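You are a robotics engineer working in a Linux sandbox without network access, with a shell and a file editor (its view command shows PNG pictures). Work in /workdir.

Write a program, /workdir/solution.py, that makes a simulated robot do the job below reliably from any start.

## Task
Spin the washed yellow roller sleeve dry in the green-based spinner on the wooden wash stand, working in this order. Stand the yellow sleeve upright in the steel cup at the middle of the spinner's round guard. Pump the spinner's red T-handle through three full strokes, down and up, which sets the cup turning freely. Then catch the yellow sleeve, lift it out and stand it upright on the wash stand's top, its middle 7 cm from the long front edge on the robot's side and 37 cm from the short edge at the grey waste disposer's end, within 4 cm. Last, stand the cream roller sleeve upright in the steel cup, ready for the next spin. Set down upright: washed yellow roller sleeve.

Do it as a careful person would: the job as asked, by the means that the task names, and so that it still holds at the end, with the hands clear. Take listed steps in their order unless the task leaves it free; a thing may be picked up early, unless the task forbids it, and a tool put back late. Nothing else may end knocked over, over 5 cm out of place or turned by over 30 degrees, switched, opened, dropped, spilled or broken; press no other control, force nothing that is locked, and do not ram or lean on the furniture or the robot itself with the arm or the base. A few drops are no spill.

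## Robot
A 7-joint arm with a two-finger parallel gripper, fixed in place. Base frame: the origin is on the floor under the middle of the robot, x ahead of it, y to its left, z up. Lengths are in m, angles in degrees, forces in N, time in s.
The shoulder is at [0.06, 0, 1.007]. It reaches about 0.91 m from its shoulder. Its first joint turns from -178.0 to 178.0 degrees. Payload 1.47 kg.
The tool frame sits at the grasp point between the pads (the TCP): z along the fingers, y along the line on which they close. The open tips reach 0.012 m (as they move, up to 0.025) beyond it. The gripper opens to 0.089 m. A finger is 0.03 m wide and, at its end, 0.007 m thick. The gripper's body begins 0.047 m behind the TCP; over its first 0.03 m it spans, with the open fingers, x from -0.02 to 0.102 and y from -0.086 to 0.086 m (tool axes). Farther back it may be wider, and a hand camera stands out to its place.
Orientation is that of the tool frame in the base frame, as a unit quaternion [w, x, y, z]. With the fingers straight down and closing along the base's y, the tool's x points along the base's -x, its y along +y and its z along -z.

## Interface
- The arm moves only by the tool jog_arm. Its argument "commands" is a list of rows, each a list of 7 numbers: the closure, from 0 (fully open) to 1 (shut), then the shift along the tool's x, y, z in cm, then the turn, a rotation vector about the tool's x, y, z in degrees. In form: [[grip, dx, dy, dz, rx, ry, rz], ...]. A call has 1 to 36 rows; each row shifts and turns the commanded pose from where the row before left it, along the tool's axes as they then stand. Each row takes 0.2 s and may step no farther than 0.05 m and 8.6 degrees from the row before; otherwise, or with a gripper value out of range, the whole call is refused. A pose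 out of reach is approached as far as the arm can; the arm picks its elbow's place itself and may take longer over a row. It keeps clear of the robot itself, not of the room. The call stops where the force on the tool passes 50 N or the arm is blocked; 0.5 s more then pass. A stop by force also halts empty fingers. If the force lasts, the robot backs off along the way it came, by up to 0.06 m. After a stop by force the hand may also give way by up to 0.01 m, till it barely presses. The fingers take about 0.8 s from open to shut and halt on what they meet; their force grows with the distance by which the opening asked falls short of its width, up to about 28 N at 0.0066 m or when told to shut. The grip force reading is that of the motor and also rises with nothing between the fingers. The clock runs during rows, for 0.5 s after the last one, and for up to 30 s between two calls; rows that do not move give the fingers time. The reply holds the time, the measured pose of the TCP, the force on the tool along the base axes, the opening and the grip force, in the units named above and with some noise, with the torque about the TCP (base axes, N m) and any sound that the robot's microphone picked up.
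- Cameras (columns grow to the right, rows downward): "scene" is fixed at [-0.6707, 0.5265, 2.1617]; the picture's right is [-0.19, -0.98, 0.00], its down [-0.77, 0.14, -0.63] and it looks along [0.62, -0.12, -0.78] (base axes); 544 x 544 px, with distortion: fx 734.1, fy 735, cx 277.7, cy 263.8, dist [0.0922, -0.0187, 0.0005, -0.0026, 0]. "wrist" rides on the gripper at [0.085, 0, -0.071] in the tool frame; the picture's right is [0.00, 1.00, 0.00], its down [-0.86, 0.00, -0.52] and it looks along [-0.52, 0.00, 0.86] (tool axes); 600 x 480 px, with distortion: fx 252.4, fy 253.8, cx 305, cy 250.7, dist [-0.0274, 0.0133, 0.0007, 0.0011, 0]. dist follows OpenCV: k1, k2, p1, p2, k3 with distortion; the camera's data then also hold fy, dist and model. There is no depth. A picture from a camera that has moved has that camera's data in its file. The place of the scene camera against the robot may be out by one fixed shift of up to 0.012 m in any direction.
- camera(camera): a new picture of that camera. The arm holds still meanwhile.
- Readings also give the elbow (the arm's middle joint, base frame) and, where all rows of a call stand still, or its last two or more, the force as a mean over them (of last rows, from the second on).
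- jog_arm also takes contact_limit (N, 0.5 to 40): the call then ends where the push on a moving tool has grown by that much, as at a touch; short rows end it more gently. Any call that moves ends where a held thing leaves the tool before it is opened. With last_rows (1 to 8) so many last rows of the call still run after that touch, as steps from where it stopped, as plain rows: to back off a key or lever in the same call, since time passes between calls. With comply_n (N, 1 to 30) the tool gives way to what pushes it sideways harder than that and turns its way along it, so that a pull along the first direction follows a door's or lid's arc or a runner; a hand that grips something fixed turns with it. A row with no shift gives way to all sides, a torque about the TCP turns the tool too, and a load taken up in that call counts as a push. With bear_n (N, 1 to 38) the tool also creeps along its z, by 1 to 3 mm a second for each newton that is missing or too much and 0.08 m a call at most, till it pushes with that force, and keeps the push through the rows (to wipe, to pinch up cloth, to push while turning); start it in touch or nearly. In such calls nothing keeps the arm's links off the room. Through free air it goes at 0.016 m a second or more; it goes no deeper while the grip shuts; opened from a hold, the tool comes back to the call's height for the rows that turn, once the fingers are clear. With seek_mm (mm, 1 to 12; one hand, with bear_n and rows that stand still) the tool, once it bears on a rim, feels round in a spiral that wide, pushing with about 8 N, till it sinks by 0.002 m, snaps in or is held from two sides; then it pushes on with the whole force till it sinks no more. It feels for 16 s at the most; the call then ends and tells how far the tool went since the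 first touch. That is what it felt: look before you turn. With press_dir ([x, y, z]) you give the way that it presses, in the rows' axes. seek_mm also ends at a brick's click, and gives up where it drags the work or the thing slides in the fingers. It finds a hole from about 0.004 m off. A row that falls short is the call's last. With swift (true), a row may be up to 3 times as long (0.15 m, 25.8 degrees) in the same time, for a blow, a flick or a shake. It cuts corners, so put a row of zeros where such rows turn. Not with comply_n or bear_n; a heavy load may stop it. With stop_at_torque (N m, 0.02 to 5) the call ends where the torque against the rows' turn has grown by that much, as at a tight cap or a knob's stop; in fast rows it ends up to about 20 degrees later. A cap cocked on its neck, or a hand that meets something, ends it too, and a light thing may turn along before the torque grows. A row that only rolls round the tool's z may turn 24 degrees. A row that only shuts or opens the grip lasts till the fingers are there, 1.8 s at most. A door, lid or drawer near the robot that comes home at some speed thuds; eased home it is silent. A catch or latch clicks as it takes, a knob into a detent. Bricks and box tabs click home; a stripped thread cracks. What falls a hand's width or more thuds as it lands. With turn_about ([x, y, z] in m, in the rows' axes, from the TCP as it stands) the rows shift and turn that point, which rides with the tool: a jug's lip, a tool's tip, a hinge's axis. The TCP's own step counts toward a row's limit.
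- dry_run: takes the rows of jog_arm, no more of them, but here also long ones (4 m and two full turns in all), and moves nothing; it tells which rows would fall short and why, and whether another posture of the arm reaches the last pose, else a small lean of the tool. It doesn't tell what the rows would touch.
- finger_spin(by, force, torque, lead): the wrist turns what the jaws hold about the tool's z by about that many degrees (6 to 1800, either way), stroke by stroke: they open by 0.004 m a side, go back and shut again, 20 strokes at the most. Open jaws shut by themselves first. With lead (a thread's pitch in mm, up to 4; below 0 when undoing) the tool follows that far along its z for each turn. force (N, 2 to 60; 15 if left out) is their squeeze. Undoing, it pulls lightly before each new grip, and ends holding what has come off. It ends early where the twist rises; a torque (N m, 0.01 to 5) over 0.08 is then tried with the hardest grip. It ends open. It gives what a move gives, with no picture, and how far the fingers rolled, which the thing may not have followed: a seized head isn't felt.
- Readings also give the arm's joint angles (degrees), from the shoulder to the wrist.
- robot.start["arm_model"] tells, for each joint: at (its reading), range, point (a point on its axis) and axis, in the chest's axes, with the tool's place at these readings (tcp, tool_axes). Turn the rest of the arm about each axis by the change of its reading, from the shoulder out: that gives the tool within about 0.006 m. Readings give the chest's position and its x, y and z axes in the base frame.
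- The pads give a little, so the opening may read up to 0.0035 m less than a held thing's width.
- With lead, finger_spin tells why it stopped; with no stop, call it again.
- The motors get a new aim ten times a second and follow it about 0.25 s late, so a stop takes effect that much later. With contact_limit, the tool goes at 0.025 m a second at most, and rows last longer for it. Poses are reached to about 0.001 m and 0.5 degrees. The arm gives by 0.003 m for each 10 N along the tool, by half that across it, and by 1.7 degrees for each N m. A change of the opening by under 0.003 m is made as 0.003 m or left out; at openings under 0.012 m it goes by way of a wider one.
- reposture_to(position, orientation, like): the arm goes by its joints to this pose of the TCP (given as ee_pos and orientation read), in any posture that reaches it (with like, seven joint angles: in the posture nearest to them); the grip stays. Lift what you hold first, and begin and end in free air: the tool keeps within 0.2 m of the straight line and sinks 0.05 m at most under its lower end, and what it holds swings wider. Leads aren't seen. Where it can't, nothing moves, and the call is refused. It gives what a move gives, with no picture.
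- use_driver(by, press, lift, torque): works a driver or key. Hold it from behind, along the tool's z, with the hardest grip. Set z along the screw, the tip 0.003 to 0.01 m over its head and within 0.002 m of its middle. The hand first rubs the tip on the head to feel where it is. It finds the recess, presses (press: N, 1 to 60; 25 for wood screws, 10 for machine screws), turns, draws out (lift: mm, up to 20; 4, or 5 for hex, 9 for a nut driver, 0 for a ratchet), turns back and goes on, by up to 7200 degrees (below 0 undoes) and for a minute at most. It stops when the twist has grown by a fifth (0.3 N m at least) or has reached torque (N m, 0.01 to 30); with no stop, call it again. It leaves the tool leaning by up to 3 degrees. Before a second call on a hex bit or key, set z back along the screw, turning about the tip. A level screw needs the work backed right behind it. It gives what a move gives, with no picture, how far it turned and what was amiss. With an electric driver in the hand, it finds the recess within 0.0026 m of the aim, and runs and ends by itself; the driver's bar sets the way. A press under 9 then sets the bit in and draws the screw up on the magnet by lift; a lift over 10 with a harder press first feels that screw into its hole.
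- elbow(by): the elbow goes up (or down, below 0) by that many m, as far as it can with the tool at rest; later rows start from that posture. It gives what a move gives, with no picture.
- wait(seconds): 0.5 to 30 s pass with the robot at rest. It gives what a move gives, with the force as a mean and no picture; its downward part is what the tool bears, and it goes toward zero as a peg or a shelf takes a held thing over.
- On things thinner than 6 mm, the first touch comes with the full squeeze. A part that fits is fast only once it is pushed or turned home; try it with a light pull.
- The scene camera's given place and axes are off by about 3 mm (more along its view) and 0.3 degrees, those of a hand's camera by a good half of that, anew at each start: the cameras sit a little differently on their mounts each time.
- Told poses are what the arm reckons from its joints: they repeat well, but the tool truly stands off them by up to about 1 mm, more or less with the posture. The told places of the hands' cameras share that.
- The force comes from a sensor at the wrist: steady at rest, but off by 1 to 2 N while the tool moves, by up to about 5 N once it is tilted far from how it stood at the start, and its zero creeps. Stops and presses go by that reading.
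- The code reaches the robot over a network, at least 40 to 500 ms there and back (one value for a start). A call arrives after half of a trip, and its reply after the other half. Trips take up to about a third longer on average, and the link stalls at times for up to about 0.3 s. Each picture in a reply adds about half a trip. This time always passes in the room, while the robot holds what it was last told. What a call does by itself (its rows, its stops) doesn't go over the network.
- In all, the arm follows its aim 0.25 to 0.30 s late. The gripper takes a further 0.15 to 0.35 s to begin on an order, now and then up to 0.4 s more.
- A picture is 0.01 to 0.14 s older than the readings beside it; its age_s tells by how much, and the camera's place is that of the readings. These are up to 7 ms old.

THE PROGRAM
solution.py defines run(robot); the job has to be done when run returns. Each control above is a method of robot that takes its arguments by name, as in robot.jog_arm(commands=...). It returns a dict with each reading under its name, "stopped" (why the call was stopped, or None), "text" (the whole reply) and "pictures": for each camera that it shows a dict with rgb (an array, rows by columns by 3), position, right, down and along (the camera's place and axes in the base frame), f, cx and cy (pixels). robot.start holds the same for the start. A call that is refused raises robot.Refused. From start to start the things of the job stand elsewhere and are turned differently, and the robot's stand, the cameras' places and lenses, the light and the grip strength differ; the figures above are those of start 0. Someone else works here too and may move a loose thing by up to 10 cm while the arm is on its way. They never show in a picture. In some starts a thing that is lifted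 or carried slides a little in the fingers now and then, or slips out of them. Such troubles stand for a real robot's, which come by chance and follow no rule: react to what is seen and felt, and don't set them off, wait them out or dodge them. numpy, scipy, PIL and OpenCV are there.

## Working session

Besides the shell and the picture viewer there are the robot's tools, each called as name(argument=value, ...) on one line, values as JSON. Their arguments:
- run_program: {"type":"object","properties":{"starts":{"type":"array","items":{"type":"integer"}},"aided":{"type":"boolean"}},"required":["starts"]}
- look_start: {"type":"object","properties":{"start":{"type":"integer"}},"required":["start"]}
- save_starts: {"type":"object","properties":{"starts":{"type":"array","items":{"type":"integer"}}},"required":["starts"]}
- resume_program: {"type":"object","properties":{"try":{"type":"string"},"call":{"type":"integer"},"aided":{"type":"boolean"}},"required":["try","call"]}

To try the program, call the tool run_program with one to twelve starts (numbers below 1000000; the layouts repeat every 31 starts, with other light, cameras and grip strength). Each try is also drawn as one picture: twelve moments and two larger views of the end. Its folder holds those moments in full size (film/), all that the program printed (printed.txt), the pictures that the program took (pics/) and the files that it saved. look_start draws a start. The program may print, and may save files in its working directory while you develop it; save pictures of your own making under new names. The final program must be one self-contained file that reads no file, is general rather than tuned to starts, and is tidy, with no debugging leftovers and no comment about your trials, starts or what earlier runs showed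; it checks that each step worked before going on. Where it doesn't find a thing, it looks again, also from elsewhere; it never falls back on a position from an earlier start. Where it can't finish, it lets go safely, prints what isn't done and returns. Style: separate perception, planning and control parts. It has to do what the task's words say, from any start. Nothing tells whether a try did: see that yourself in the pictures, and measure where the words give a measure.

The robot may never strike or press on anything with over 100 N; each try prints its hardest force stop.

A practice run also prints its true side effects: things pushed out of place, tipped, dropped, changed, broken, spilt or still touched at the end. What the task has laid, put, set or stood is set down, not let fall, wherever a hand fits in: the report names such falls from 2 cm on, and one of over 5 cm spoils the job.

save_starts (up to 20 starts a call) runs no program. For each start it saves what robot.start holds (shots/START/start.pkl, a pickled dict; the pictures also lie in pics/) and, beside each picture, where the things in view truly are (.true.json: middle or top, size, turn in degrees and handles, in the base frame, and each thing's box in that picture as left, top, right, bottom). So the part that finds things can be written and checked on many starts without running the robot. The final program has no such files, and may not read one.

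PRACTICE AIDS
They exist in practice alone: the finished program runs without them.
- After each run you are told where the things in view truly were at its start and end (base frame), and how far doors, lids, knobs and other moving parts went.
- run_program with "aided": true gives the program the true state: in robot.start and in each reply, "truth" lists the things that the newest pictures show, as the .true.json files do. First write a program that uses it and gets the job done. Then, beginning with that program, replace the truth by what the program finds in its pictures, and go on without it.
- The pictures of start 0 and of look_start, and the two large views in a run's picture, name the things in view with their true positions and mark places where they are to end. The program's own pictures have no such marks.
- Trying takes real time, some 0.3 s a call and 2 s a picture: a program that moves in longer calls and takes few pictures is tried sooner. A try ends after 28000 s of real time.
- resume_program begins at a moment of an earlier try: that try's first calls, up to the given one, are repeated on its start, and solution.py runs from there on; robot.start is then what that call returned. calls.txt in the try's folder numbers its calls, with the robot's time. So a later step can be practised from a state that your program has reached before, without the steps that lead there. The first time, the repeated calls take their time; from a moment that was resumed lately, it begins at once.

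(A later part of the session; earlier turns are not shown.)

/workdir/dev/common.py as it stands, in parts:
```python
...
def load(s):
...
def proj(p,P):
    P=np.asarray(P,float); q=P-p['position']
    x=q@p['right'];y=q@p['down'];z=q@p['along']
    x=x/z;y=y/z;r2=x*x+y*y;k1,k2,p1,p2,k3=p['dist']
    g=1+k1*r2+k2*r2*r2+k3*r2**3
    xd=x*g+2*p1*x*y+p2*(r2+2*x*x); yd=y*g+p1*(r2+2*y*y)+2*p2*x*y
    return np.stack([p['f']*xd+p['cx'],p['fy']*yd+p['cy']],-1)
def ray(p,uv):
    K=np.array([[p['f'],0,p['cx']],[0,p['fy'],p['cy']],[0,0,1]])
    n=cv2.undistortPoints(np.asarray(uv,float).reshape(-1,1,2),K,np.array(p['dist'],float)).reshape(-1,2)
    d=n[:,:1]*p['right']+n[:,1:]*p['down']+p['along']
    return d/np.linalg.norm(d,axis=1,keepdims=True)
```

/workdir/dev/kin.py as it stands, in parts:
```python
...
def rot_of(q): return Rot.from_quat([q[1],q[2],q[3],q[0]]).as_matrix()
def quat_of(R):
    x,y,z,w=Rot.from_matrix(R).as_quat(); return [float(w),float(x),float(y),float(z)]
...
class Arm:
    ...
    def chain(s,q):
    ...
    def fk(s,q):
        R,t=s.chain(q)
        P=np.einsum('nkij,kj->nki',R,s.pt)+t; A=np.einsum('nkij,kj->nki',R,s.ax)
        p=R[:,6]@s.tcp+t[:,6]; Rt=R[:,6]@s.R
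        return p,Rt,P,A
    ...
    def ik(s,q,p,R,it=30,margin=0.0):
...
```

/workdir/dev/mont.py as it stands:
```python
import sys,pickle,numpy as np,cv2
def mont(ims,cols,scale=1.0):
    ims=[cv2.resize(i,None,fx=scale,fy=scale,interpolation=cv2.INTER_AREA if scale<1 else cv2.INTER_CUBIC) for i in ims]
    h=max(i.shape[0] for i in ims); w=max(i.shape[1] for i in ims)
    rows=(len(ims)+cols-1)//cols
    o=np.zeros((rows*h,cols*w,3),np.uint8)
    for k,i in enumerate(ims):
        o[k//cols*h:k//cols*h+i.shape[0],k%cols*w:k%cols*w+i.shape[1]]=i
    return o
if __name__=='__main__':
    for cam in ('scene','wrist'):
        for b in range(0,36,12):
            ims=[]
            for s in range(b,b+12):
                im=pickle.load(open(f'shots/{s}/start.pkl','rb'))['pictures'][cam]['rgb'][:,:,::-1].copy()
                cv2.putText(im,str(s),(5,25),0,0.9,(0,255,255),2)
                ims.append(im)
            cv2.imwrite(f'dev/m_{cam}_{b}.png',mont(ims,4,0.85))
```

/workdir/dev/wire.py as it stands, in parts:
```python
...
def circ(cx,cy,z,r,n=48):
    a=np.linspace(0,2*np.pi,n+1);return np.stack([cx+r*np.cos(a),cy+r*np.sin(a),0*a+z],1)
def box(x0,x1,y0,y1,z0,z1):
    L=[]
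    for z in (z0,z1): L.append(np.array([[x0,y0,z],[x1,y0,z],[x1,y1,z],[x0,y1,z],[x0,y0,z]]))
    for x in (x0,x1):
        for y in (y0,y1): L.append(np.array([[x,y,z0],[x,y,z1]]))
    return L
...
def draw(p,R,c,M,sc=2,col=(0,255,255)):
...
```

View /workdir/dev/o.png

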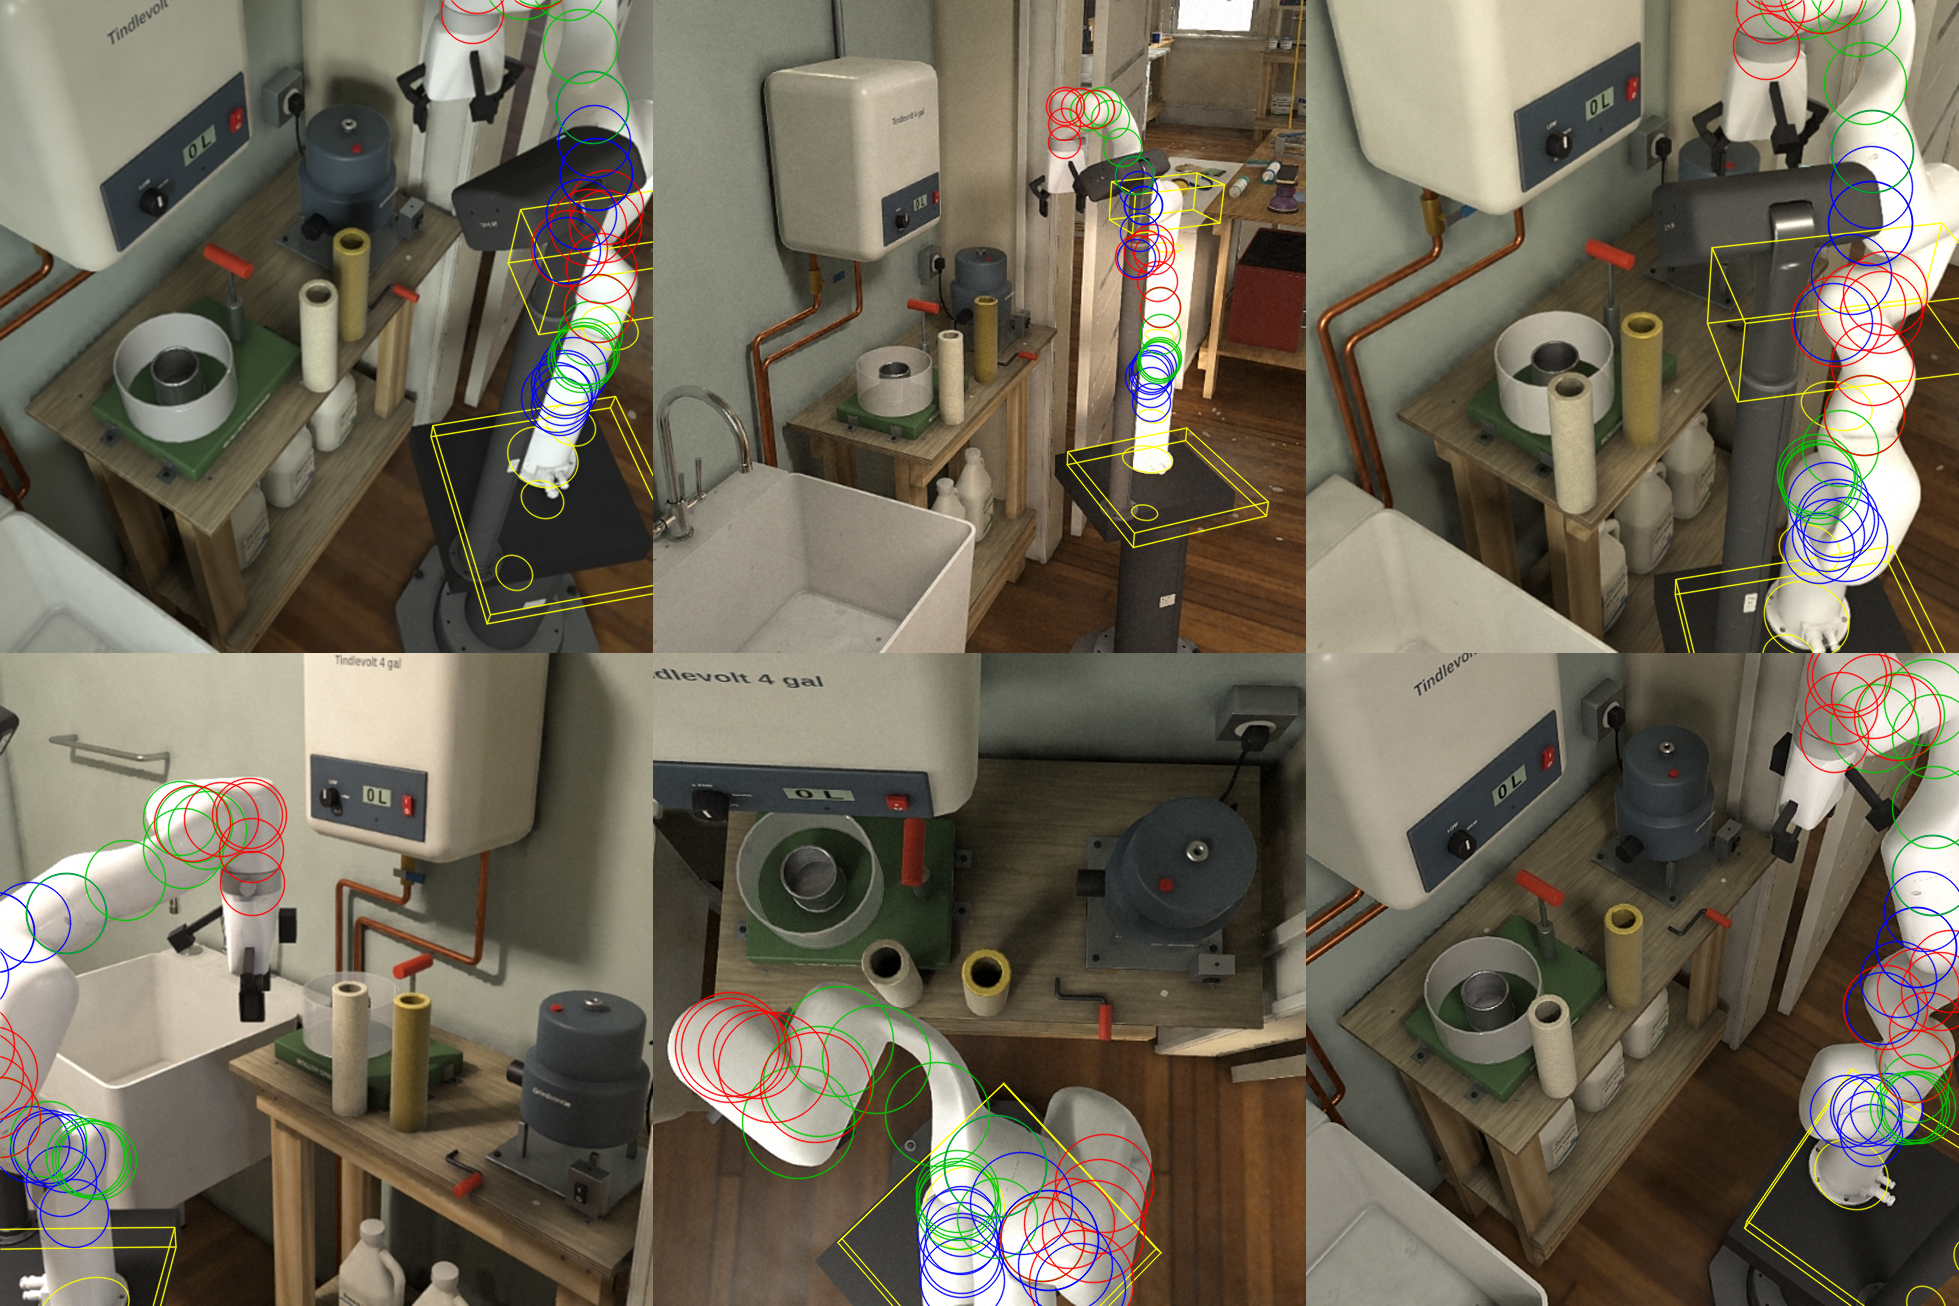

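```bash
cd /workdir/dev; cat > tri.py <<'E'
from common import *
np.set_printoptions(precision=3,suppress=True)
def tri(obs,stand=False):
    A=np.zeros((3,3));b=np.zeros(3);L=[]
    for s,uv in obs:
        d,th,R,c=load(s);p=d['pictures']['scene'];r=ray(p,uv)[0];o=p['position']
        if stand: r=R.T@r;o=R.T@(o-c)
        M=np.eye(3)-np.outer(r,r);A+=M;b+=M@o;L.append((M,o))
    x=np.linalg.solve(A,b);return x,np.array([np.linalg.norm(M@(x-o)) for M,o in L])
def plane(s,uv,z,stand=False):
    d,th,R,c=load(s);p=d['pictures']['scene'];r=ray(p,uv)[0];o=p['position']
    x=o+r*(z-o[2])/r[2]
    return R.T@(x-c) if stand else x
if __name__=='__main__':
  print(plane(0,(396,464),.745),plane(5,(442,402),.745),plane(24,(158,352),.745),plane(7,(120,340),.745))
  print('plat',plane(0,(342,355),.74),plane(0,(375,492),.74),plane(15,(354,497),.74),plane(24,(223,420),.74),plane(24,(40,512),.74))
E
python3 tri.py
cat > armviz.py <<'E'
from common import *
from mont import mont
from wire import box,circ,draw
from kin import *
import sys
CAPS=[(0,(0,0,-.1),(0,.05,-.02),.05),(0,(0,0,0),(0,.07,0),.052),
      (1,(0,-.03,0),(0,-.075,0),.052),(1,(0,-.07,0),(0,0,.15),.05),
      (2,(0,0,.17),(.04,-.06,.28),.048),(2,(.0525,-.07,.293),(.0525,.075,.293),.05),
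      (3,(.0525,.075,.293),(-.025,.075,.36),.045),(3,(-.025,.075,.36),(-.025,0,.45),.045),
      (4,(-.025,0,.46),(-.025,-.05,.6),.043),(4,(-.025,-.05,.6355),(-.025,.03,.6355),.043),
      (5,(-.025,0,.6355),(-.101,0,.6355),.045),(5,(-.101,0,.6355),(-.101,0,.72),.04)]
def spheres(a,q):
    R0,t0=a.chain(np.zeros(7));R,t=a.chain(q);out=[]
    for l,p0,p1,r in CAPS:
        for p in np.linspace(p0,p1,3)+a.pt[0]:
            ref=R0[0,l].T@(p-t0[0,l]); out.append((R[0,l]@ref+t[0,l],r,l))
    return out
if __name__=='__main__':
  ims=[]
  for s in map(int,sys.argv[1:]):
    d,th,R,c=load(s);a=Arm(d);p=d['pictures']['scene']
    M=box(-.19,.17,-.21,.21,.70,.74)+[circ(-.14,.16,z,.032) for z in (.74,1,1.2,1.4)]+box(-.17,-.04,.05,.27,1.47,1.58)+[circ(.06,0,.74,.063)]
    im=draw(p,np.eye(3),np.zeros(3),M,1.1)
    for x,r,l in spheres(a,a.at):
        uv=(proj(p,x)+.5)*1.1;z=(x-p['position'])@p['along']
        cv2.circle(im,tuple(uv.astype(int)),int(r*p['f']/z*1.1),[(255,0,0),(0,200,0),(0,0,255)][l%3],1,cv2.LINE_AA)
    ims.append(im)
  cv2.imwrite('o.png',mont(ims,3))
E
python3 armviz.py 0 27 29 7 12 14
```

```text
[-0.105  0.176  0.745] [-0.107  0.171  0.745] [-0.123  0.168  0.745] [-0.111  0.178  0.745]
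plat [0.166 0.221 0.74 ] [-0.151  0.233  0.74 ] [0.155 0.236 0.74 ] [0.091 0.242 0.74 ] [ 0.145 -0.123  0.74 ]
```

View /workdir/dev/o.png

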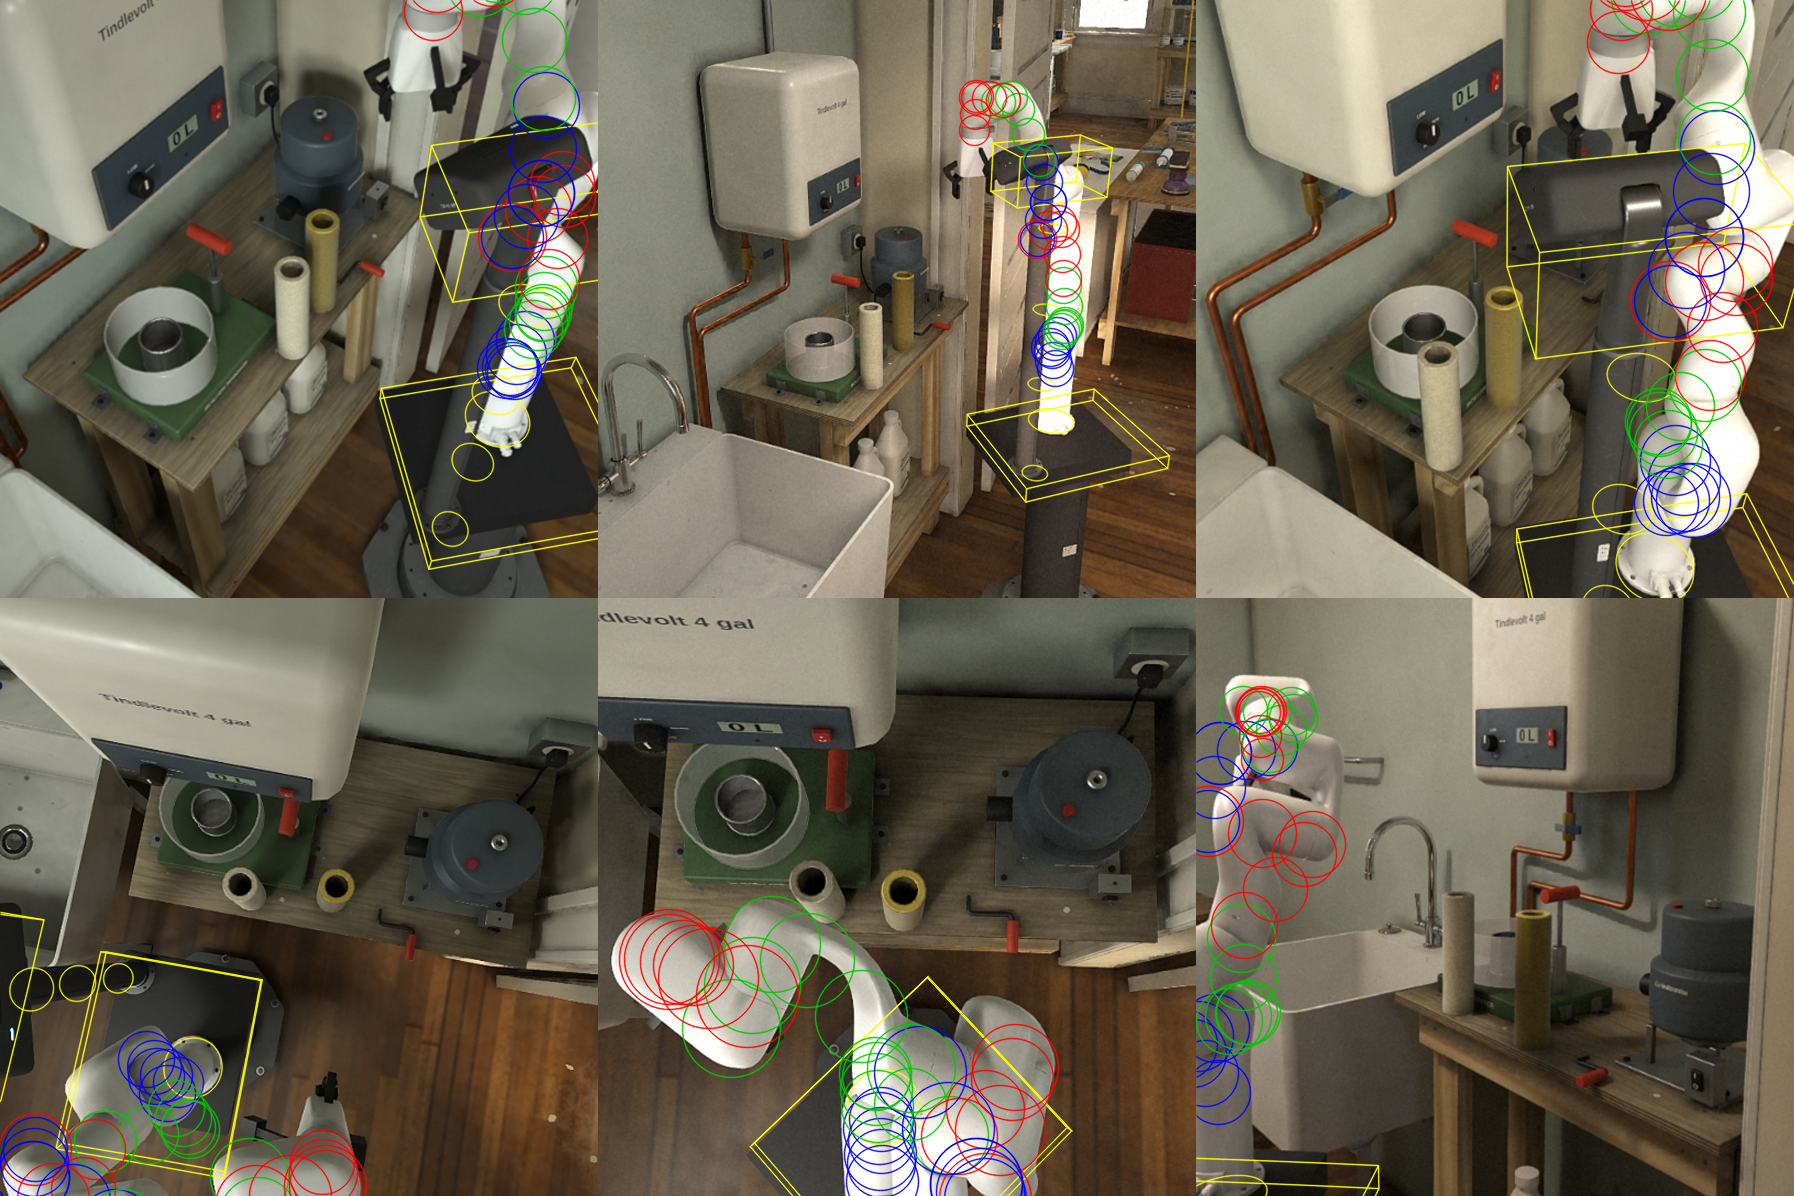

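```bash
cd /workdir/dev; cat > plan0.py <<'E'
LINKS=[(0,(0,0,-.1),(0,0,0),.055),(0,(0,-.075,0),(0,.075,0),.053),
      (1,(0,.07,.03),(0,0,.17),.052),
      (2,(0,0,.17),(.04,-.06,.28),.05),(2,(.0525,-.07,.293),(.0525,.075,.293),.052),
      (3,(.0525,.075,.293),(-.025,.06,.36),.047),(3,(-.025,.06,.36),(-.025,0,.43),.047),
      (4,(-.025,0,.43),(-.025,-.055,.58),.043),(4,(-.025,-.055,.6355),(-.025,.025,.6355),.045),
      (5,(-.025,0,.6355),(-.101,0,.6355),.047),(5,(-.101,0,.6355),(-.101,0,.73),.041)]
def hand_spheres(gap=0.089):
    g=gap/2;S=[]
    for sy in (-1,1):
        for z in (0.012,-0.003,-0.018):
            for x in (-.009,.009): S.append((x,sy*(g+.004),z,.008))
        S+=[(0,sy*(g+.014),-.04,.018),(0,sy*(g+.02),-.06,.02),(0,sy*.055,-.085,.015)]
    for y in (-.035,-.012,.012,.035): S+=[(0,y,-.069,.023),(0,y*.8,-.095,.03)]
    S+=[(0,-.015,-.125,.037),(0,.015,-.125,.037),(0,0,-.15,.042),(-.04,0,-.095,.02),(-.04,0,-.115,.02),(.088,0,-.083,.021),(.065,0,-.102,.01),(.048,0,-.115,.01)]
    return np.array(S)
def sbox(P,lo,hi):
    d=np.maximum(np.array(lo)-P,P-np.array(hi));return np.linalg.norm(np.maximum(d,0),axis=-1)+np.minimum(d.max(-1),0)
def scyl(P,x,y,r,z0,z1):
    d=np.stack([np.hypot(P[...,0]-x,P[...,1]-y)-r,np.maximum(z0-P[...,2],P[...,2]-z1)],-1);return np.linalg.norm(np.maximum(d,0),axis=-1)+np.minimum(d.max(-1),0)
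class World:
    def __init__(s,arm,R,c,sleeves):
        s.arm=arm;s.R=R;s.c=c;s.sleeves=sleeves
        R0,t0=arm.chain(np.zeros(7));L=[];P=[];r=[]
        for l,a,b,rad in LINKS:
            for p in np.linspace(a,b,int(np.linalg.norm(np.subtract(a,b))/0.04)+2)+arm.pt[0]:
                L.append(l);P.append(R0[0,l].T@(p-t0[0,l]));r.append(rad)
        for x,y,z,rad in hand_spheres():
            L.append(6);P.append(arm.tcp+arm.R@[x,y,z]);r.append(rad)
        s.L=np.array(L);s.P=np.array(P);s.r=np.array(r)
        s.pairs=np.array([(i,j) for i in range(len(L)) for j in range(len(L)) if (L[i]<=1 and L[j]>=4) or (L[i]==2 and L[j]>=5) or (L[i]==3 and L[j]==6)])
    def spheres(s,q):
        R,t=s.arm.chain(q);return np.einsum('nkij,kj->nki',R[:,s.L],s.P)+t[:,s.L]
    def room(s,X):
        P=(X-s.c)@s.R
        D=[sbox(P,[-.4,-.2,0],[.4,.2,.92]),sbox(P,[-.355,-.058,1.337],[-.045,.22,1.8]),sbox(P,[-.285,-.08,1.38],[-.235,0,1.43]),scyl(P,-.25,-.02,.093,.9,1.05),sbox(P,[-.113,-.066,1.13],[-.087,.026,1.156]),
           scyl(P,.24,-.02,.1,.9,1.18),0.21-P[...,1],0.40-P[...,0],sbox(P,[-1.2,-.45,0],[-.46,.2,.92])]
        D+=[scyl(P,x,y,.03,.9,1.128) for x,y in s.sleeves]
        return np.min(D,0)
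    def clear(s,q):
        X=s.spheres(q)
        room=(s.room(X)-s.r).min(1)
        mov=s.L>=2
        own=(np.min([scyl(X,-.11,.175,.035,.7,1.55),sbox(X,[-.14,.07,1.48],[-.02,.28,1.6]),sbox(X,[-.16,-.13,0],[.165,.235,.745]),scyl(X,.06,0,.055,.7,.95)],0)-s.r)[:,mov].min(1)
        i,j=s.pairs.T
        own=np.minimum(own,(np.linalg.norm(X[:,i]-X[:,j],axis=-1)-s.r[i]-s.r[j]).min(1))
        return room,own
def toolR(th,psi,side=-1):
    th,psi=np.radians([th,psi])
    h=np.array([-np.sin(psi),np.cos(psi),0])
    z=h*np.cos(th)+[0,0,-np.sin(th)]; x=side*(h*np.sin(th)+[0,0,np.cos(th)])
    return np.stack([x,np.cross(z,x),z],1)
def solutions(W,p,R,n=150,seed=0,margin=0.1):
    a=W.arm;rng=np.random.default_rng(seed)
    q,e=a.ik(rng.uniform(a.lim[:,0],a.lim[:,1],(n,7)),p,R,45,margin)
    q=q[e<3e-4]
    if not len(q): return q,np.zeros(0),np.zeros(0)
    return (q,)+W.clear(q)
def rows_to(p0,R0,p1,R1,grip,step=0.03,turn=6):
    n=int(max(1,np.ceil(np.linalg.norm(p1-p0)/step),np.ceil(np.degrees(Rot.from_matrix(R0.T@R1).magnitude())/turn)))
    rv=Rot.from_matrix(R0.T@R1).as_rotvec()/n;rows=[];R=R0
    for i in range(n):
        rows.append([grip]+[float(v) for v in R.T@(p1-p0)/n*100]+[float(v) for v in np.degrees(rv)]);R=R@Rot.from_rotvec(rv).as_matrix()
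    return rows
E
cat > t1.py <<'E'
from common import *
exec(open('kin.py').read().split("if __name__")[0]);exec(open('plan0.py').read())
np.set_printoptions(precision=3,suppress=True,linewidth=150)
import sys
d,th,R,c=load(int(sys.argv[1]));a=Arm(d)
sl=[(R.T@(np.array(th[n]['centre'])-c))[:2] for n in ('washed roller sleeve','roller sleeve')]
W=World(a,R,c,sl)
print(np.degrees(a.at),W.clear(a.at))
for P,t,psi in (((-.25,-.02,1.19),25,0),((-.25,-.02,1.19),25,30),((*sl[0],1.09),25,0),((*sl[0],1.09),25,40),((-.2,-.2,1.3),50,20)):
    q,r,o=solutions(W,R@P+c,R@toolR(t,psi),300)
    ok=(o>0.0)&(r>-0.0)
    print(P,t,psi,len(q),ok.sum())
    q,r,o=q[ok],r[ok],o[ok]
    m=np.minimum(q-a.lim[:,0],a.lim[:,1]-q).min(1)
    for i in np.argsort(-m)[:24:3]: print('  ',np.round(np.degrees(q[i])),round(r[i],3),round(o[i],3),a.fk(q[i])[2][0,3])
E
python3 t1.py 1
```

```text
[  54.18    2.27   -0.8    33.9     0.02  143.62 -126.52] (array([0.237]), array([0.053]))
(-0.25, -0.02, 1.19) 25 0 144 117
   [   0.   19.   82.  100.  -85.   41. -101.] 0.057 0.142 [0.16  0.053 1.282]
   [  34.    6.   38.  101.  -69.   28. -104.] 0.057 0.076 [0.099 0.066 1.295]
   [  55.    5.   15.  102.  -66.   26. -106.] 0.057 0.066 [0.09  0.069 1.295]
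   [   2.   46.  102.  101. -107.   66. -103.] 0.057 0.138 [0.261 0.058 1.218]
   [   3.   49.  104.  101. -109.   69. -104.] 0.057 0.133 [0.271 0.062 1.208]
   [ -45.  -11.  109.  104.  -49.   17. -115.] 0.057 0.018 [0.045 0.085 1.292]
   [   6.   60.  110.  102. -117.   78. -107.] 0.057 0.12 [0.297 0.077 1.17 ]
   [   8.   63.  111.  102. -120.   81. -108.] 0.057 0.115 [0.303 0.083 1.158]
(-0.25, -0.02, 1.19) 25 30 130 108
   [ 17.  37.  87.  76. 111. -40.  35.] 0.03 0.148 [0.216 0.104 1.238]
   [ 17.  39.  88.  77. 109. -41.  36.] 0.03 0.147 [0.22  0.105 1.235]
   [ 20.  32.  77.  75. 124. -35.  28.] 0.03 0.155 [0.197 0.103 1.25 ]
   [119.   6. -50. 106.  56.   9. 126.] 0.03 0.042 [0.066 0.074 1.295]
   [ 21.  30.  74.  74. 128. -34.  25.] 0.03 0.156 [0.192 0.104 1.253]
   [ 92.   4. -22. 107.  49.   7. 130.] 0.03 0.055 [0.077 0.068 1.296]
   [ 78.   3.  -7. 107.  46.   6. 132.] 0.03 0.06 [0.082 0.066 1.296]
   [-74. -38.  97.  78. -89. -54. -62.] 0.03 0.073 [0.059 0.192 1.234]
(np.float64(-0.02192031021678297), np.float64(-0.1661700935788387), 1.09) 25 0 142 102
   [ 27. -28.  31. 139. 126.  -3.  71.] 0.011 0.023 [-0.038 -0.019  1.287]
   [  89.  -39.  -42.  146. -106.   18.  -94.] 0.011 0.105 [ 0.091 -0.157  1.258]
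   [  95.  -44.  -46.  147. -106.   24.  -97.] 0.011 0.103 [ 0.114 -0.173  1.243]
   [ -75.   53.  129.  148. -107.   34. -101.] 0.011 0.101 [ 0.154 -0.195  1.211]
   [ -68.   61.  126.  149. -108.   43. -105.] 0.011 0.098 [ 0.188 -0.208  1.177]
   [ 32. -25.  24. 135. 143.  -6.  49.] 0.011 0.042 [-0.022 -0.025  1.292]
   [ -60.   72.  124.  150. -111.   55. -109.] 0.011 0.095 [ 0.232 -0.212  1.125]
   [ 123.  -77.  -57.  150. -112.   59. -111.] 0.011 0.097 [ 0.248 -0.21   1.103]
(np.float64(-0.02192031021678297), np.float64(-0.1661700935788387), 1.09) 25 40 127 109
   [ -67.   19.   92.  123. -117.  -42. -109.] 0.011 0.143 [ 0.146 -0.065  1.284]
   [-46.  69. 122. 122. 124. -38.   2.] 0.011 0.108 [ 0.274 -0.158  1.14 ]
   [-44.  72. 124. 123. 118. -42.   7.] 0.011 0.102 [ 0.286 -0.155  1.123]
   [ -63.   30.   96.  120. -134.  -34.  -95.] 0.011 0.147 [ 0.17  -0.103  1.263]
   [  9. -27.  19. 141.  85.  56.  75.] 0.011 0.03 [-0.028  0.003  1.291]
   [ 38. -25.  -5. 142.  78.  45.  77.] 0.011 0.092 [ 0.003 -0.051  1.294]
   [ 50. -26. -14. 142.  75.  40.  78.] 0.011 0.113 [ 0.017 -0.072  1.293]
   [ 53. -26. -17. 142.  74.  39.  78.] 0.011 0.113 [ 0.021 -0.077  1.292]
(-0.2, -0.2, 1.3) 50 20 74 50
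   [ -17.   47.  137.   95.  -63.   88. -139.] 0.111 0.134 [ 0.249 -0.021  1.236]
   [ -20.   45.  137.   95.  -60.   86. -140.] 0.111 0.134 [ 0.241 -0.027  1.241]
   [-140.  -79.  -16.   96. -124.  143. -142.] 0.105 0.074 [0.263 0.189 1.114]
   [-145.  -77.  -19.   95. -118.  139. -139.] 0.1 0.088 [0.274 0.173 1.121]
   [-74. -79.  17.  95. 113. 136. 146.] 0.111 0.001 [-0.     0.272  1.112]
   [-149.  -75.  -22.   95. -112.  135. -137.] 0.1 0.098 [0.283 0.155 1.128]
   [ 132.  -30.  -38.   98.  -37.   70. -152.] 0.111 0.126 [ 0.16  -0.062  1.281]
   [-86. -82.  10.  96. 128. 145. 153.] 0.111 0.045 [0.047 0.283 1.099]
```

```bash
cd /workdir/dev; cat > exp_base.py <<'E'
import pickle
np.set_printoptions(precision=4,suppress=True,linewidth=170)
class B:
    def __init__(s,robot):
        s.robot=robot;s.last=robot.start;s.arm=Arm(robot.start);s.grip=0.0;s.log=[];s.pics=[]
        s.th={}
        s.truth(robot.start)
        th=s.th;yaw=np.radians(th['wash stand top']['yaw'] if 'wash stand top' in th else th['roller spinner cup']['yaw'])
        s.R=Rot.from_euler('z',yaw).as_matrix()
        s.c=np.array(th['wash stand top']['top']) if 'wash stand top' in th else np.array(th['roller spinner plunger']['centre'])-s.R@[-.1,-.02,0]
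        s.c[2]=0
        s.sl=[(s.R.T@(np.array(th[n]['centre'])-s.c))[:2] for n in ('washed roller sleeve','roller sleeve')]
        s.W=World(s.arm,s.R,s.c,s.sl)
    def truth(s,r):
        t=r.get('truth') or []
        if isinstance(t,dict): t=t.get('things',[])
        for x in t: s.th[x['name']]=x
    @property
    def q(s): return np.radians(s.last['joint angles'])
    @property
    def p(s): return np.array(s.last['ee_pos'])
    @property
    def Rt(s): return rot_of(s.last['orientation'])
    def note(s,r,tag):
        s.last=r;s.truth(r)
        s.log.append((tag,{k:v for k,v in r.items() if k!='pictures'}))
        print(tag,'t',r['clock'],'p',s.R.T@(s.p-s.c),'q',r['joint angles'],'F',r['force'],'T',r['wrist_torque'],'gap',r['finger_gap'],r['finger_force'],r['stopped'],list(r.get('pictures') or {}),np.ravel(s.W.clear(s.q)))
        return r
    def jog(s,P,R,tag='jog',step=0.03,**kw):
        rows=rows_to(s.p,s.Rt,s.R@P+s.c,s.R@R,s.grip,step)
        return s.note(s.robot.jog_arm(commands=rows,**kw),tag)
    def hold(s,grip,n=6,tag='grip'):
        s.grip=grip
        return s.note(s.robot.jog_arm(commands=[[grip,0,0,0,0,0,0]]*n),tag)
    def repo(s,P,R,like=None):
        p=s.R@P+s.c;Rb=s.R@R
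        if like is None:
            q,r,o=solutions(s.W,p,Rb,300,margin=0.3)
            best=None
            for i in np.argsort(np.linalg.norm(q-s.q,axis=1)):
                path=np.linspace(s.q,q[i],30);r,o=s.W.clear(path)
                if r.min()>0.03 and o.min()>0.01: best=q[i];break
        else: best=s.arm.ik(np.radians(like),p,Rb)[0][0]
        print('like',np.round(np.degrees(best),1))
        r=s.note(s.robot.reposture_to(position=[float(v) for v in p],orientation=quat_of(Rb),like=[float(v) for v in np.degrees(best)]),'repo')
        return r
    def pic(s,cam='wrist'):
        r=s.robot.camera(camera=cam);s.last=r;s.truth(r);s.pics.append((r['pictures'][cam],{k:v for k,v in r.items() if k!='pictures'}));return r
    def save(s): pickle.dump(dict(log=s.log,pics=s.pics,R=s.R,c=s.c,start={k:v for k,v in s.robot.start.items() if k!='pictures'}),open('exp.pkl','wb'))
E
cat > e1.py <<'E'
def run(robot):
    b=B(robot)
    r=b.repo((-.15,-.25,1.32),toolR(65,20));print(r['text'])
    r=b.pic();print(r['text'])
    for P,t,psi in (((-.2,-.2,1.28),65,10),((-.25,-.15,1.25),65,0),((-.25,-.15,1.25),65,0),((-.3,-.15,1.25),60,-20),((-.2,-.15,1.25),50,20),((-.25,-.12,1.23),25,0),((-.25,-.3,1.23),25,0),((-.1,-.3,1.23),25,20),((0.05,-.25,1.3),60,20)):
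        r=b.jog(P,toolR(t,psi))
        if not r.get('pictures'): b.pic()
        else: b.pics.append((r['pictures']['wrist'],{k:v for k,v in r.items() if k!='pictures'}))
    print(r['text'])
    print(robot.dry_run(commands=[[0,0,0,-20,0,0,0],[0,0,0,0,0,0,120]])['text'])
    b.hold(0,10);b.hold(0,30)
    for g in (0.1,0.2,0.3,0.4,0.5,0.7,1.0,0): b.hold(g,1)
    b.save()
E
cat > mk.sh <<'E'
#!/bin/bash
cd /workdir/dev; (sed '/^if __name__/,$d' kin.py; cat plan0.py exp_base.py $1) > ../solution.py
E
chmod +x mk.sh; ./mk.sh e1.py
```

```text
(no output)
```

run_program(starts=[1], aided=true)

```text
start 1: the program crashed; ended at 3 s after 2 calls; force stops 0; side effects: none; picture: runs/004_start1/film.png
truly, at the start (base frame, m): washed roller sleeve middle [0.376, 0.351, 1.014], turned 2.0 degrees; roller spinner cup top [0.318, 0.615, 0.952], turned -45.0 degrees; roller spinner plunger middle [0.424, 0.509, 1.122], slid to -0.0 (shut 0.0, open 0.08); wash stand top top [0.509, 0.453, 0.9], turned -45.0 degrees; roller sleeve middle [0.283, 0.429, 1.014], turned -60.0 degrees; water heater switch middle [0.404, 0.475, 1.415], turned to -7.0 degrees (shut -7.0, open 7.0); water heater thermostat middle [0.279, 0.59, 1.405], turned to 0.0 degrees (shut 0.0, open 160.0); waste disposer reset button middle [0.612, 0.265, 1.162], slid to -0.0 (shut 0.0, open 0.003)
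truly, at the end (base frame, m): washed roller sleeve middle [0.376, 0.351, 1.014], turned 2.0 degrees; roller spinner cup top [0.318, 0.615, 0.952], turned -45.0 degrees; roller spinner plunger middle [0.424, 0.509, 1.122], slid to -0.0 (shut 0.0, open 0.08); wash stand top top [0.509, 0.453, 0.9], turned -45.0 degrees; roller sleeve middle [0.283, 0.429, 1.014], turned -60.0 degrees; water heater switch middle [0.404, 0.475, 1.415], turned to -7.0 degrees (shut -7.0, open 7.0); water heater thermostat middle [0.279, 0.59, 1.405], turned to 0.0 degrees (shut 0.0, open 160.0); water heater inlet valve middle [0.432, 0.724, 1.23], turned to 90.0 degrees (shut 90.0, open 0.0); roller spinner spindle middle [0.318, 0.615, 0.97], turned to 0.0 degrees (shut 0.0, open 360.0); waste disposer reset button middle [0.612, 0.265, 1.162], slid to -0.0 (shut 0.0, open 0.003)
truly, parts that move: roller spinner plunger slides from 0 (shut) to 80 (open) mm: -0 at the start, -0 to -0 on the way, -0 at the end; water heater switch turns from -7 (shut) to 7 (open) degrees: -7 at the start, -7 to -7 on the way, -7 at the end; water heater thermostat turns from 0 (shut) to 160 (open) degrees: 0 at the start, 0 to 0 on the way, 0 at the end; waste disposer reset button slides from 0 (shut) to 3 (open) mm: -0 at the start, -0 to -0 on the way, -0 at the end; roller spinner spindle turns from 0 (shut) to 360 (open) degrees: 0 at the start, 0 to 0 on the way, 0 at the end; water heater inlet valve turns from 90 (shut) to 0 (open) degrees: 90 at the start, 90 to 90 on the way, 90 at the end
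like [ 137.   -28.4  -39.5   82.   -31.    96.2 -157.4]
repo t 2.4 p [-0.1504 -0.2497  1.3197] q [132.5, -26.7, -38.2, 82.1, -28.1, 95.0, -159.2] F [0.2, -0.7, -0.1] T [0.11, 0.03, 0.03] gap 0.0887 0.1 None [] [0.1563 0.1299]
clock: 2.4
ee_pos: [0.2261, 0.3828, 1.3197]
orientation: [0.182, -0.524, 0.824, 0.116]
force: [0.2, -0.7, -0.1]
wrist_torque: [0.11, 0.03, 0.03]
finger_gap: 0.0887
finger_force: 0.1
joint angles: [132.5, -26.7, -38.2, 82.1, -28.1, 95.0, -159.2]
elbow: [0.1479, -0.0482, 1.287]
chest position: [-0.0, -0.0, 1.0069]
chest axes: [[1.0, 0.0, 0.0], [0.0, 1.0, 0.0], [0.0, 0.0, 1.0]]
taken
Traceback (most recent call last):
  File "solution.py", line 158, in run
    r=b.jog(P,toolR(t,psi))
  File "solution.py", line 133, in jog
    rows=rows_to(s.p,s.Rt,s.R@P+s.c,s.R@R,s.grip,step)
                 ^^^
  File "solution.py", line 124, in p
    def p(s): return np.array(s.last['ee_pos'])
                              ~~~~~~^^^^^^^^^^
KeyError: 'ee_pos'
```

```bash
cd /workdir/dev; sed -i "s/r=s.robot.camera(camera=cam);s.last=r;s.truth(r);s.pics.append((r\['pictures'\]\[cam\],{k:v for k,v in r.items() if k!='pictures'}))/r=s.robot.camera(camera=cam);s.truth(r);s.pics.append((r['pictures'][cam],{k:v for k,v in s.last.items() if k!='pictures'}))/" exp_base.py; ./mk.sh e1.py; ls /workdir/runs/004_start1; cat /workdir/runs/004_start1/calls.txt
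```

```text
calls.txt
film
film.png
pics
printed.txt
solution.py
1 2.4 s reposture_to
2 2.6 s camera
```

run_program(starts=[1], aided=true)

```text
start 1: the program ran to its end; ended at 41 s after 31 calls; force stops 0; side effects: none; picture: runs/005_start1/film.png
truly, at the start (base frame, m): washed roller sleeve middle [0.376, 0.351, 1.014], turned 2.0 degrees; roller spinner cup top [0.318, 0.615, 0.952], turned -45.0 degrees; roller spinner plunger middle [0.424, 0.509, 1.122], slid to -0.0 (shut 0.0, open 0.08); wash stand top top [0.509, 0.453, 0.9], turned -45.0 degrees; roller sleeve middle [0.283, 0.429, 1.014], turned -60.0 degrees; water heater switch middle [0.404, 0.475, 1.415], turned to -7.0 degrees (shut -7.0, open 7.0); water heater thermostat middle [0.279, 0.59, 1.405], turned to 0.0 degrees (shut 0.0, open 160.0); waste disposer reset button middle [0.612, 0.265, 1.162], slid to -0.0 (shut 0.0, open 0.003)
truly, at the end (base frame, m): washed roller sleeve middle [0.376, 0.351, 1.014], turned 2.0 degrees; roller spinner cup top [0.318, 0.615, 0.952], turned -45.0 degrees; roller spinner plunger middle [0.424, 0.509, 1.122], slid to -0.0 (shut 0.0, open 0.08); wash stand top top [0.509, 0.453, 0.9], turned -45.0 degrees; roller sleeve middle [0.283, 0.429, 1.014], turned -60.0 degrees; water heater switch middle [0.404, 0.475, 1.415], turned to -7.0 degrees (shut -7.0, open 7.0); waste disposer reset button middle [0.612, 0.265, 1.162], slid to -0.0 (shut 0.0, open 0.003); water heater thermostat middle [0.279, 0.59, 1.405], turned to 0.0 degrees (shut 0.0, open 160.0); hex crank wrench middle [0.475, 0.225, 0.907], turned -45.0 degrees; waste disposer shaft middle [0.665, 0.269, 0.986], turned to 0.0 degrees (shut 0.0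, open 360.0)
truly, parts that move: roller spinner plunger slides from 0 (shut) to 80 (open) mm: -0 at the start, -0 to -0 on the way, -0 at the end; water heater switch turns from -7 (shut) to 7 (open) degrees: -7 at the start, -7 to -7 on the way, -7 at the end; water heater thermostat turns from 0 (shut) to 160 (open) degrees: 0 at the start, 0 to 0 on the way, 0 at the end; waste disposer reset button slides from 0 (shut) to 3 (open) mm: -0 at the start, -0 to -0 on the way, -0 at the end; roller spinner spindle turns from 0 (shut) to 360 (open) degrees: 0 at the start, 0 to 0 on the way, 0 at the end; water heater inlet valve turns from 90 (shut) to 0 (open) degrees: 90 at the start, 90 to 90 on the way, 90 at the end; waste disposer shaft turns from 0 (shut) to 360 (open) degrees: 0 at the start, 0 to 0 on the way, 0 at the end
2.7, -47.7, 102.3, -166.4] F [0.6, -0.5, -0.7] T [0.1, 0.03, 0.04] gap 0.0887 0.0 None [] [0.0977 0.1238]
clock: 21.2
ee_pos: [0.3671, 0.2406, 1.3002]
orientation: [0.218, -0.519, 0.815, 0.141]
force: [0.6, -0.5, -0.7]
wrist_torque: [0.1, 0.03, 0.04]
finger_gap: 0.0887
finger_force: 0.0
joint angles: [131.4, -56.6, -34.4, 92.7, -47.7, 102.3, -166.4]
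elbow: [0.228, -0.146, 1.2041]
joints allow a turn about the tool's z of: [360.0, -10.0]
chest position: [-0.0, -0.0, 1.0069]
chest axes: [[1.0, 0.0, 0.0], [0.0, 1.0, 0.0], [0.0, 0.0, 1.0]]
would fall short: row 1, 2 (row 1: joint 7 at its end (1 is at the shoulder); short by 0.035 m and 0.0 degrees; no clear posture reaches the last pose from here; it does with the tool turned by [29.0, -6.0, 4.0] degrees about the base axes)
grip t 24.1 p [ 0.0498 -0.2505  1.2999] q [131.3, -56.6, -34.3, 92.9, -47.8, 102.2, -166.3] F [0.3, -0.8, -0.5] T [0.12, 0.01, 0.05] gap 0.0887 0.0 None [] [0.0976 0.1238]
grip t 30.8 p [ 0.0498 -0.2505  1.2999] q [131.3, -56.6, -34.3, 92.9, -47.8, 102.2, -166.3] F [0.2, -0.6, -0.3] T [0.09, 0.0, 0.03] gap 0.0887 0.0 None [] [0.0976 0.1238]
grip t 32.1 p [ 0.0496 -0.2495  1.2999] q [131.4, -56.5, -34.4, 92.8, -47.9, 102.1, -166.4] F [0.4, -0.6, -0.6] T [0.11, 0.03, 0.05] gap 0.0799 0.2 None [] [0.0979 0.1239]
grip t 33.4 p [ 0.0496 -0.2495  1.2999] q [131.4, -56.5, -34.4, 92.8, -47.9, 102.1, -166.4] F [0.4, -0.9, -0.5] T [0.14, 0.05, 0.07] gap 0.0707 0.1 None [] [0.0979 0.1239]
grip t 34.4 p [ 0.0496 -0.2495  1.2999] q [131.4, -56.5, -34.4, 92.8, -47.9, 102.1, -166.4] F [0.3, -0.7, -0.7] T [0.14, 0.02, 0.05] gap 0.0619 0.0 None [] [0.0979 0.1239]
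grip t 35.7 p [ 0.0496 -0.2495  1.2999] q [131.4, -56.5, -34.4, 92.8, -47.9, 102.1, -166.4] F [0.4, -0.8, -0.7] T [0.14, 0.03, 0.06] gap 0.0527 0.0 None [] [0.0979 0.1239]
grip t 37.0 p [ 0.0496 -0.2495  1.2999] q [131.4, -56.5, -34.4, 92.8, -47.9, 102.1, -166.4] F [0.5, -0.8, -0.6] T [0.14, 0.05, 0.07] gap 0.0439 0.0 None [] [0.0979 0.1239]
grip t 38.3 p [ 0.0496 -0.2495  1.2999] q [131.4, -56.5, -34.4, 92.8, -47.9, 102.1, -166.4] F [0.3, -0.7, -0.6] T [0.13, 0.02, 0.05] gap 0.0269 0.1 None [] [0.0979 0.1239]
grip t 39.5 p [ 0.0495 -0.2496  1.2999] q [131.4, -56.5, -34.4, 92.8, -47.9, 102.1, -166.4] F [0.6, -0.8, -0.5] T [0.14, 0.06, 0.07] gap 0.0 22.4 None [] [0.0979 0.1239]
grip t 41.4 p [ 0.0495 -0.2496  1.2999] q [131.4, -56.5, -34.4, 92.8, -47.9, 102.1, -166.4] F [0.5, -0.8, -0.6] T [0.13, 0.05, 0.07] gap 0.0887 0.0 None [] [0.0979 0.1239]
```

```bash
cd /workdir/dev; ls ../runs/005_start1 ../runs/005_start1/pics | head -40; grep -E "^(jog|repo)" ../runs/005_start1/printed.txt | cut -c1-140; cat > an1.py <<'E'
import pickle,sys,cv2
exec(open('kin.py').read().split("if __name__")[0])
from mont import mont
np.set_printoptions(precision=1,suppress=True,linewidth=150)
D=pickle.load(open(sys.argv[1]+'/exp.pkl','rb'));a=Arm(D['start'])
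L=[r for t,r in D['log'] if t in('repo','jog')]
for r0,r1 in zip(L[:-1],L[1:]):
    q=np.radians(r0['joint angles'])[None];p0,p1=np.array(r0['ee_pos']),np.array(r1['ee_pos']);R0,R1=rot_of(r0['orientation']),rot_of(r1['orientation'])
    for u in np.linspace(0,1,30):
        q,e=a.ik(q,p0+(p1-p0)*u,R0@Rot.from_rotvec(Rot.from_matrix(R0.T@R1).as_rotvec()*u).as_matrix(),4)
    print(np.array(r1['joint angles']),np.array(r1['joint angles'])-np.degrees(q[0]))
cv2.imwrite('o.png',mont([p['rgb'][:,:,::-1] for p,r in D['pics'][1:]],3))
E
python3 an1.py ../runs/005_start1
```

```text
../runs/005_start1:
calls.txt
exp.pkl
film
film.png
pics
printed.txt
solution.py

../runs/005_start1/pics:
000_scene.json
000_scene.png
000_wrist.json
000_wrist.png
002_wrist.json
002_wrist.png
004_wrist.json
004_wrist.png
007_wrist.json
007_wrist.png
009_wrist.json
009_wrist.png
011_wrist.json
011_wrist.png
014_wrist.json
014_wrist.png
016_wrist.json
016_wrist.png
018_wrist.json
018_wrist.png
021_wrist.json
021_wrist.png
023_wrist.json
023_wrist.png
repo t 2.6 p [-0.1499 -0.25    1.3197] q [132.6, -27.0, -37.9, 82.5, -28.5, 94.9, -159.0] F [0.7, -0.9, -0.4] T [0.15, 0.07, 0.06] gap 0.088
jog t 4.2 p [-0.2005 -0.2003  1.28  ] q [132.5, -14.2, -46.2, 82.0, -22.5, 85.8, -152.4] F [-0.2, -0.7, -0.5] T [0.12, -0.04, 0.02] gap 0.08
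jog t 6.4 p [-0.2485 -0.1497  1.2518] q [127.6, 5.1, -54.0, 74.3, -7.9, 80.3, -150.9] F [-0.1, -0.6, -0.9] T [0.13, -0.06, 0.02] gap 0.0887 
jog t 8.3 p [-0.2515 -0.1503  1.2488] q [127.2, 5.8, -53.9, 74.1, -7.1, 80.6, -151.0] F [0.0, -0.8, -0.4] T [0.12, -0.02, 0.04] gap 0.0887 0
jog t 9.9 p [-0.2996 -0.1498  1.2502] q [126.6, 21.9, -58.2, 60.0, -3.6, 87.7, -131.5] F [-0.1, -1.3, -0.5] T [0.18, -0.06, 0.07] gap 0.0887
jog t 12.3 p [-0.2001 -0.1503  1.2495] q [141.2, -31.3, -50.6, 101.7, -42.6, 62.9, -150.7] F [0.3, -1.4, -0.6] T [0.21, 0.01, 0.08] gap 0.08
jog t 14.4 p [-0.25   -0.1193  1.2297] q [125.0, -17.2, -39.3, 112.9, -74.2, 44.3, -103.2] F [0.3, -0.9, -0.7] T [0.1, -0.04, 0.1] gap 0.088
jog t 17.0 p [-0.2502 -0.301   1.2306] q [126.4, -39.4, -13.1, 131.1, -72.8, 72.2, -95.7] F [0.1, -0.9, -0.7] T [0.11, -0.05, 0.09] gap 0.08
jog t 19.1 p [-0.0995 -0.2992  1.2298] q [125.1, -82.2, -25.4, 146.7, -72.8, 64.5, -133.5] F [0.5, -0.9, -0.6] T [0.11, 0.0, 0.13] gap 0.088
jog t 21.2 p [ 0.0499 -0.2505  1.3002] q [131.4, -56.6, -34.4, 92.7, -47.7, 102.3, -166.4] F [0.6, -0.5, -0.7] T [0.1, 0.03, 0.04] gap 0.088
[ 132.5  -14.2  -46.2   82.   -22.5   85.8 -152.4] [-1.7  0.4  1.1  0.   0.7 -0.3 -0.4]
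[ 127.6    5.1  -54.    74.3   -7.9   80.3 -150.9] [-1.1 -0.1  1.3 -0.1 -0.2  0.1  0.1]
[ 127.2    5.8  -53.9   74.1   -7.1   80.6 -151. ] [-0.2  0.1  0.1 -0.1  0.2  0.1 -0.1]
[ 126.6   21.9  -58.2   60.    -3.6   87.7 -131.5] [ 1.6  0.8 -3.   0.1  1.8 -0.2 -0.9]
[ 141.2  -31.3  -50.6  101.7  -42.6   62.9 -150.7] [ 1.3 -0.8 -0.4 -0.1 -1.1  0.6  0.6]
[ 125.   -17.2  -39.3  112.9  -74.2   44.3 -103.2] [-1.8  0.4  1.4  0.1  0.5 -0.7 -0.1]
[126.4 -39.4 -13.1 131.1 -72.8  72.2 -95.7] [ 1.5 -0.2 -0.8 -0.1 -0.6  0.8  0.2]
[ 125.1  -82.2  -25.4  146.7  -72.8   64.5 -133.5] [ 0.  -0.  -0.1  0.  -0.  -0.1 -0.2]
[ 131.4  -56.6  -34.4   92.7  -47.7  102.3 -166.4] [-0.8  0.4 -0.2  0.2  0.7 -0.7 -0.3]
```

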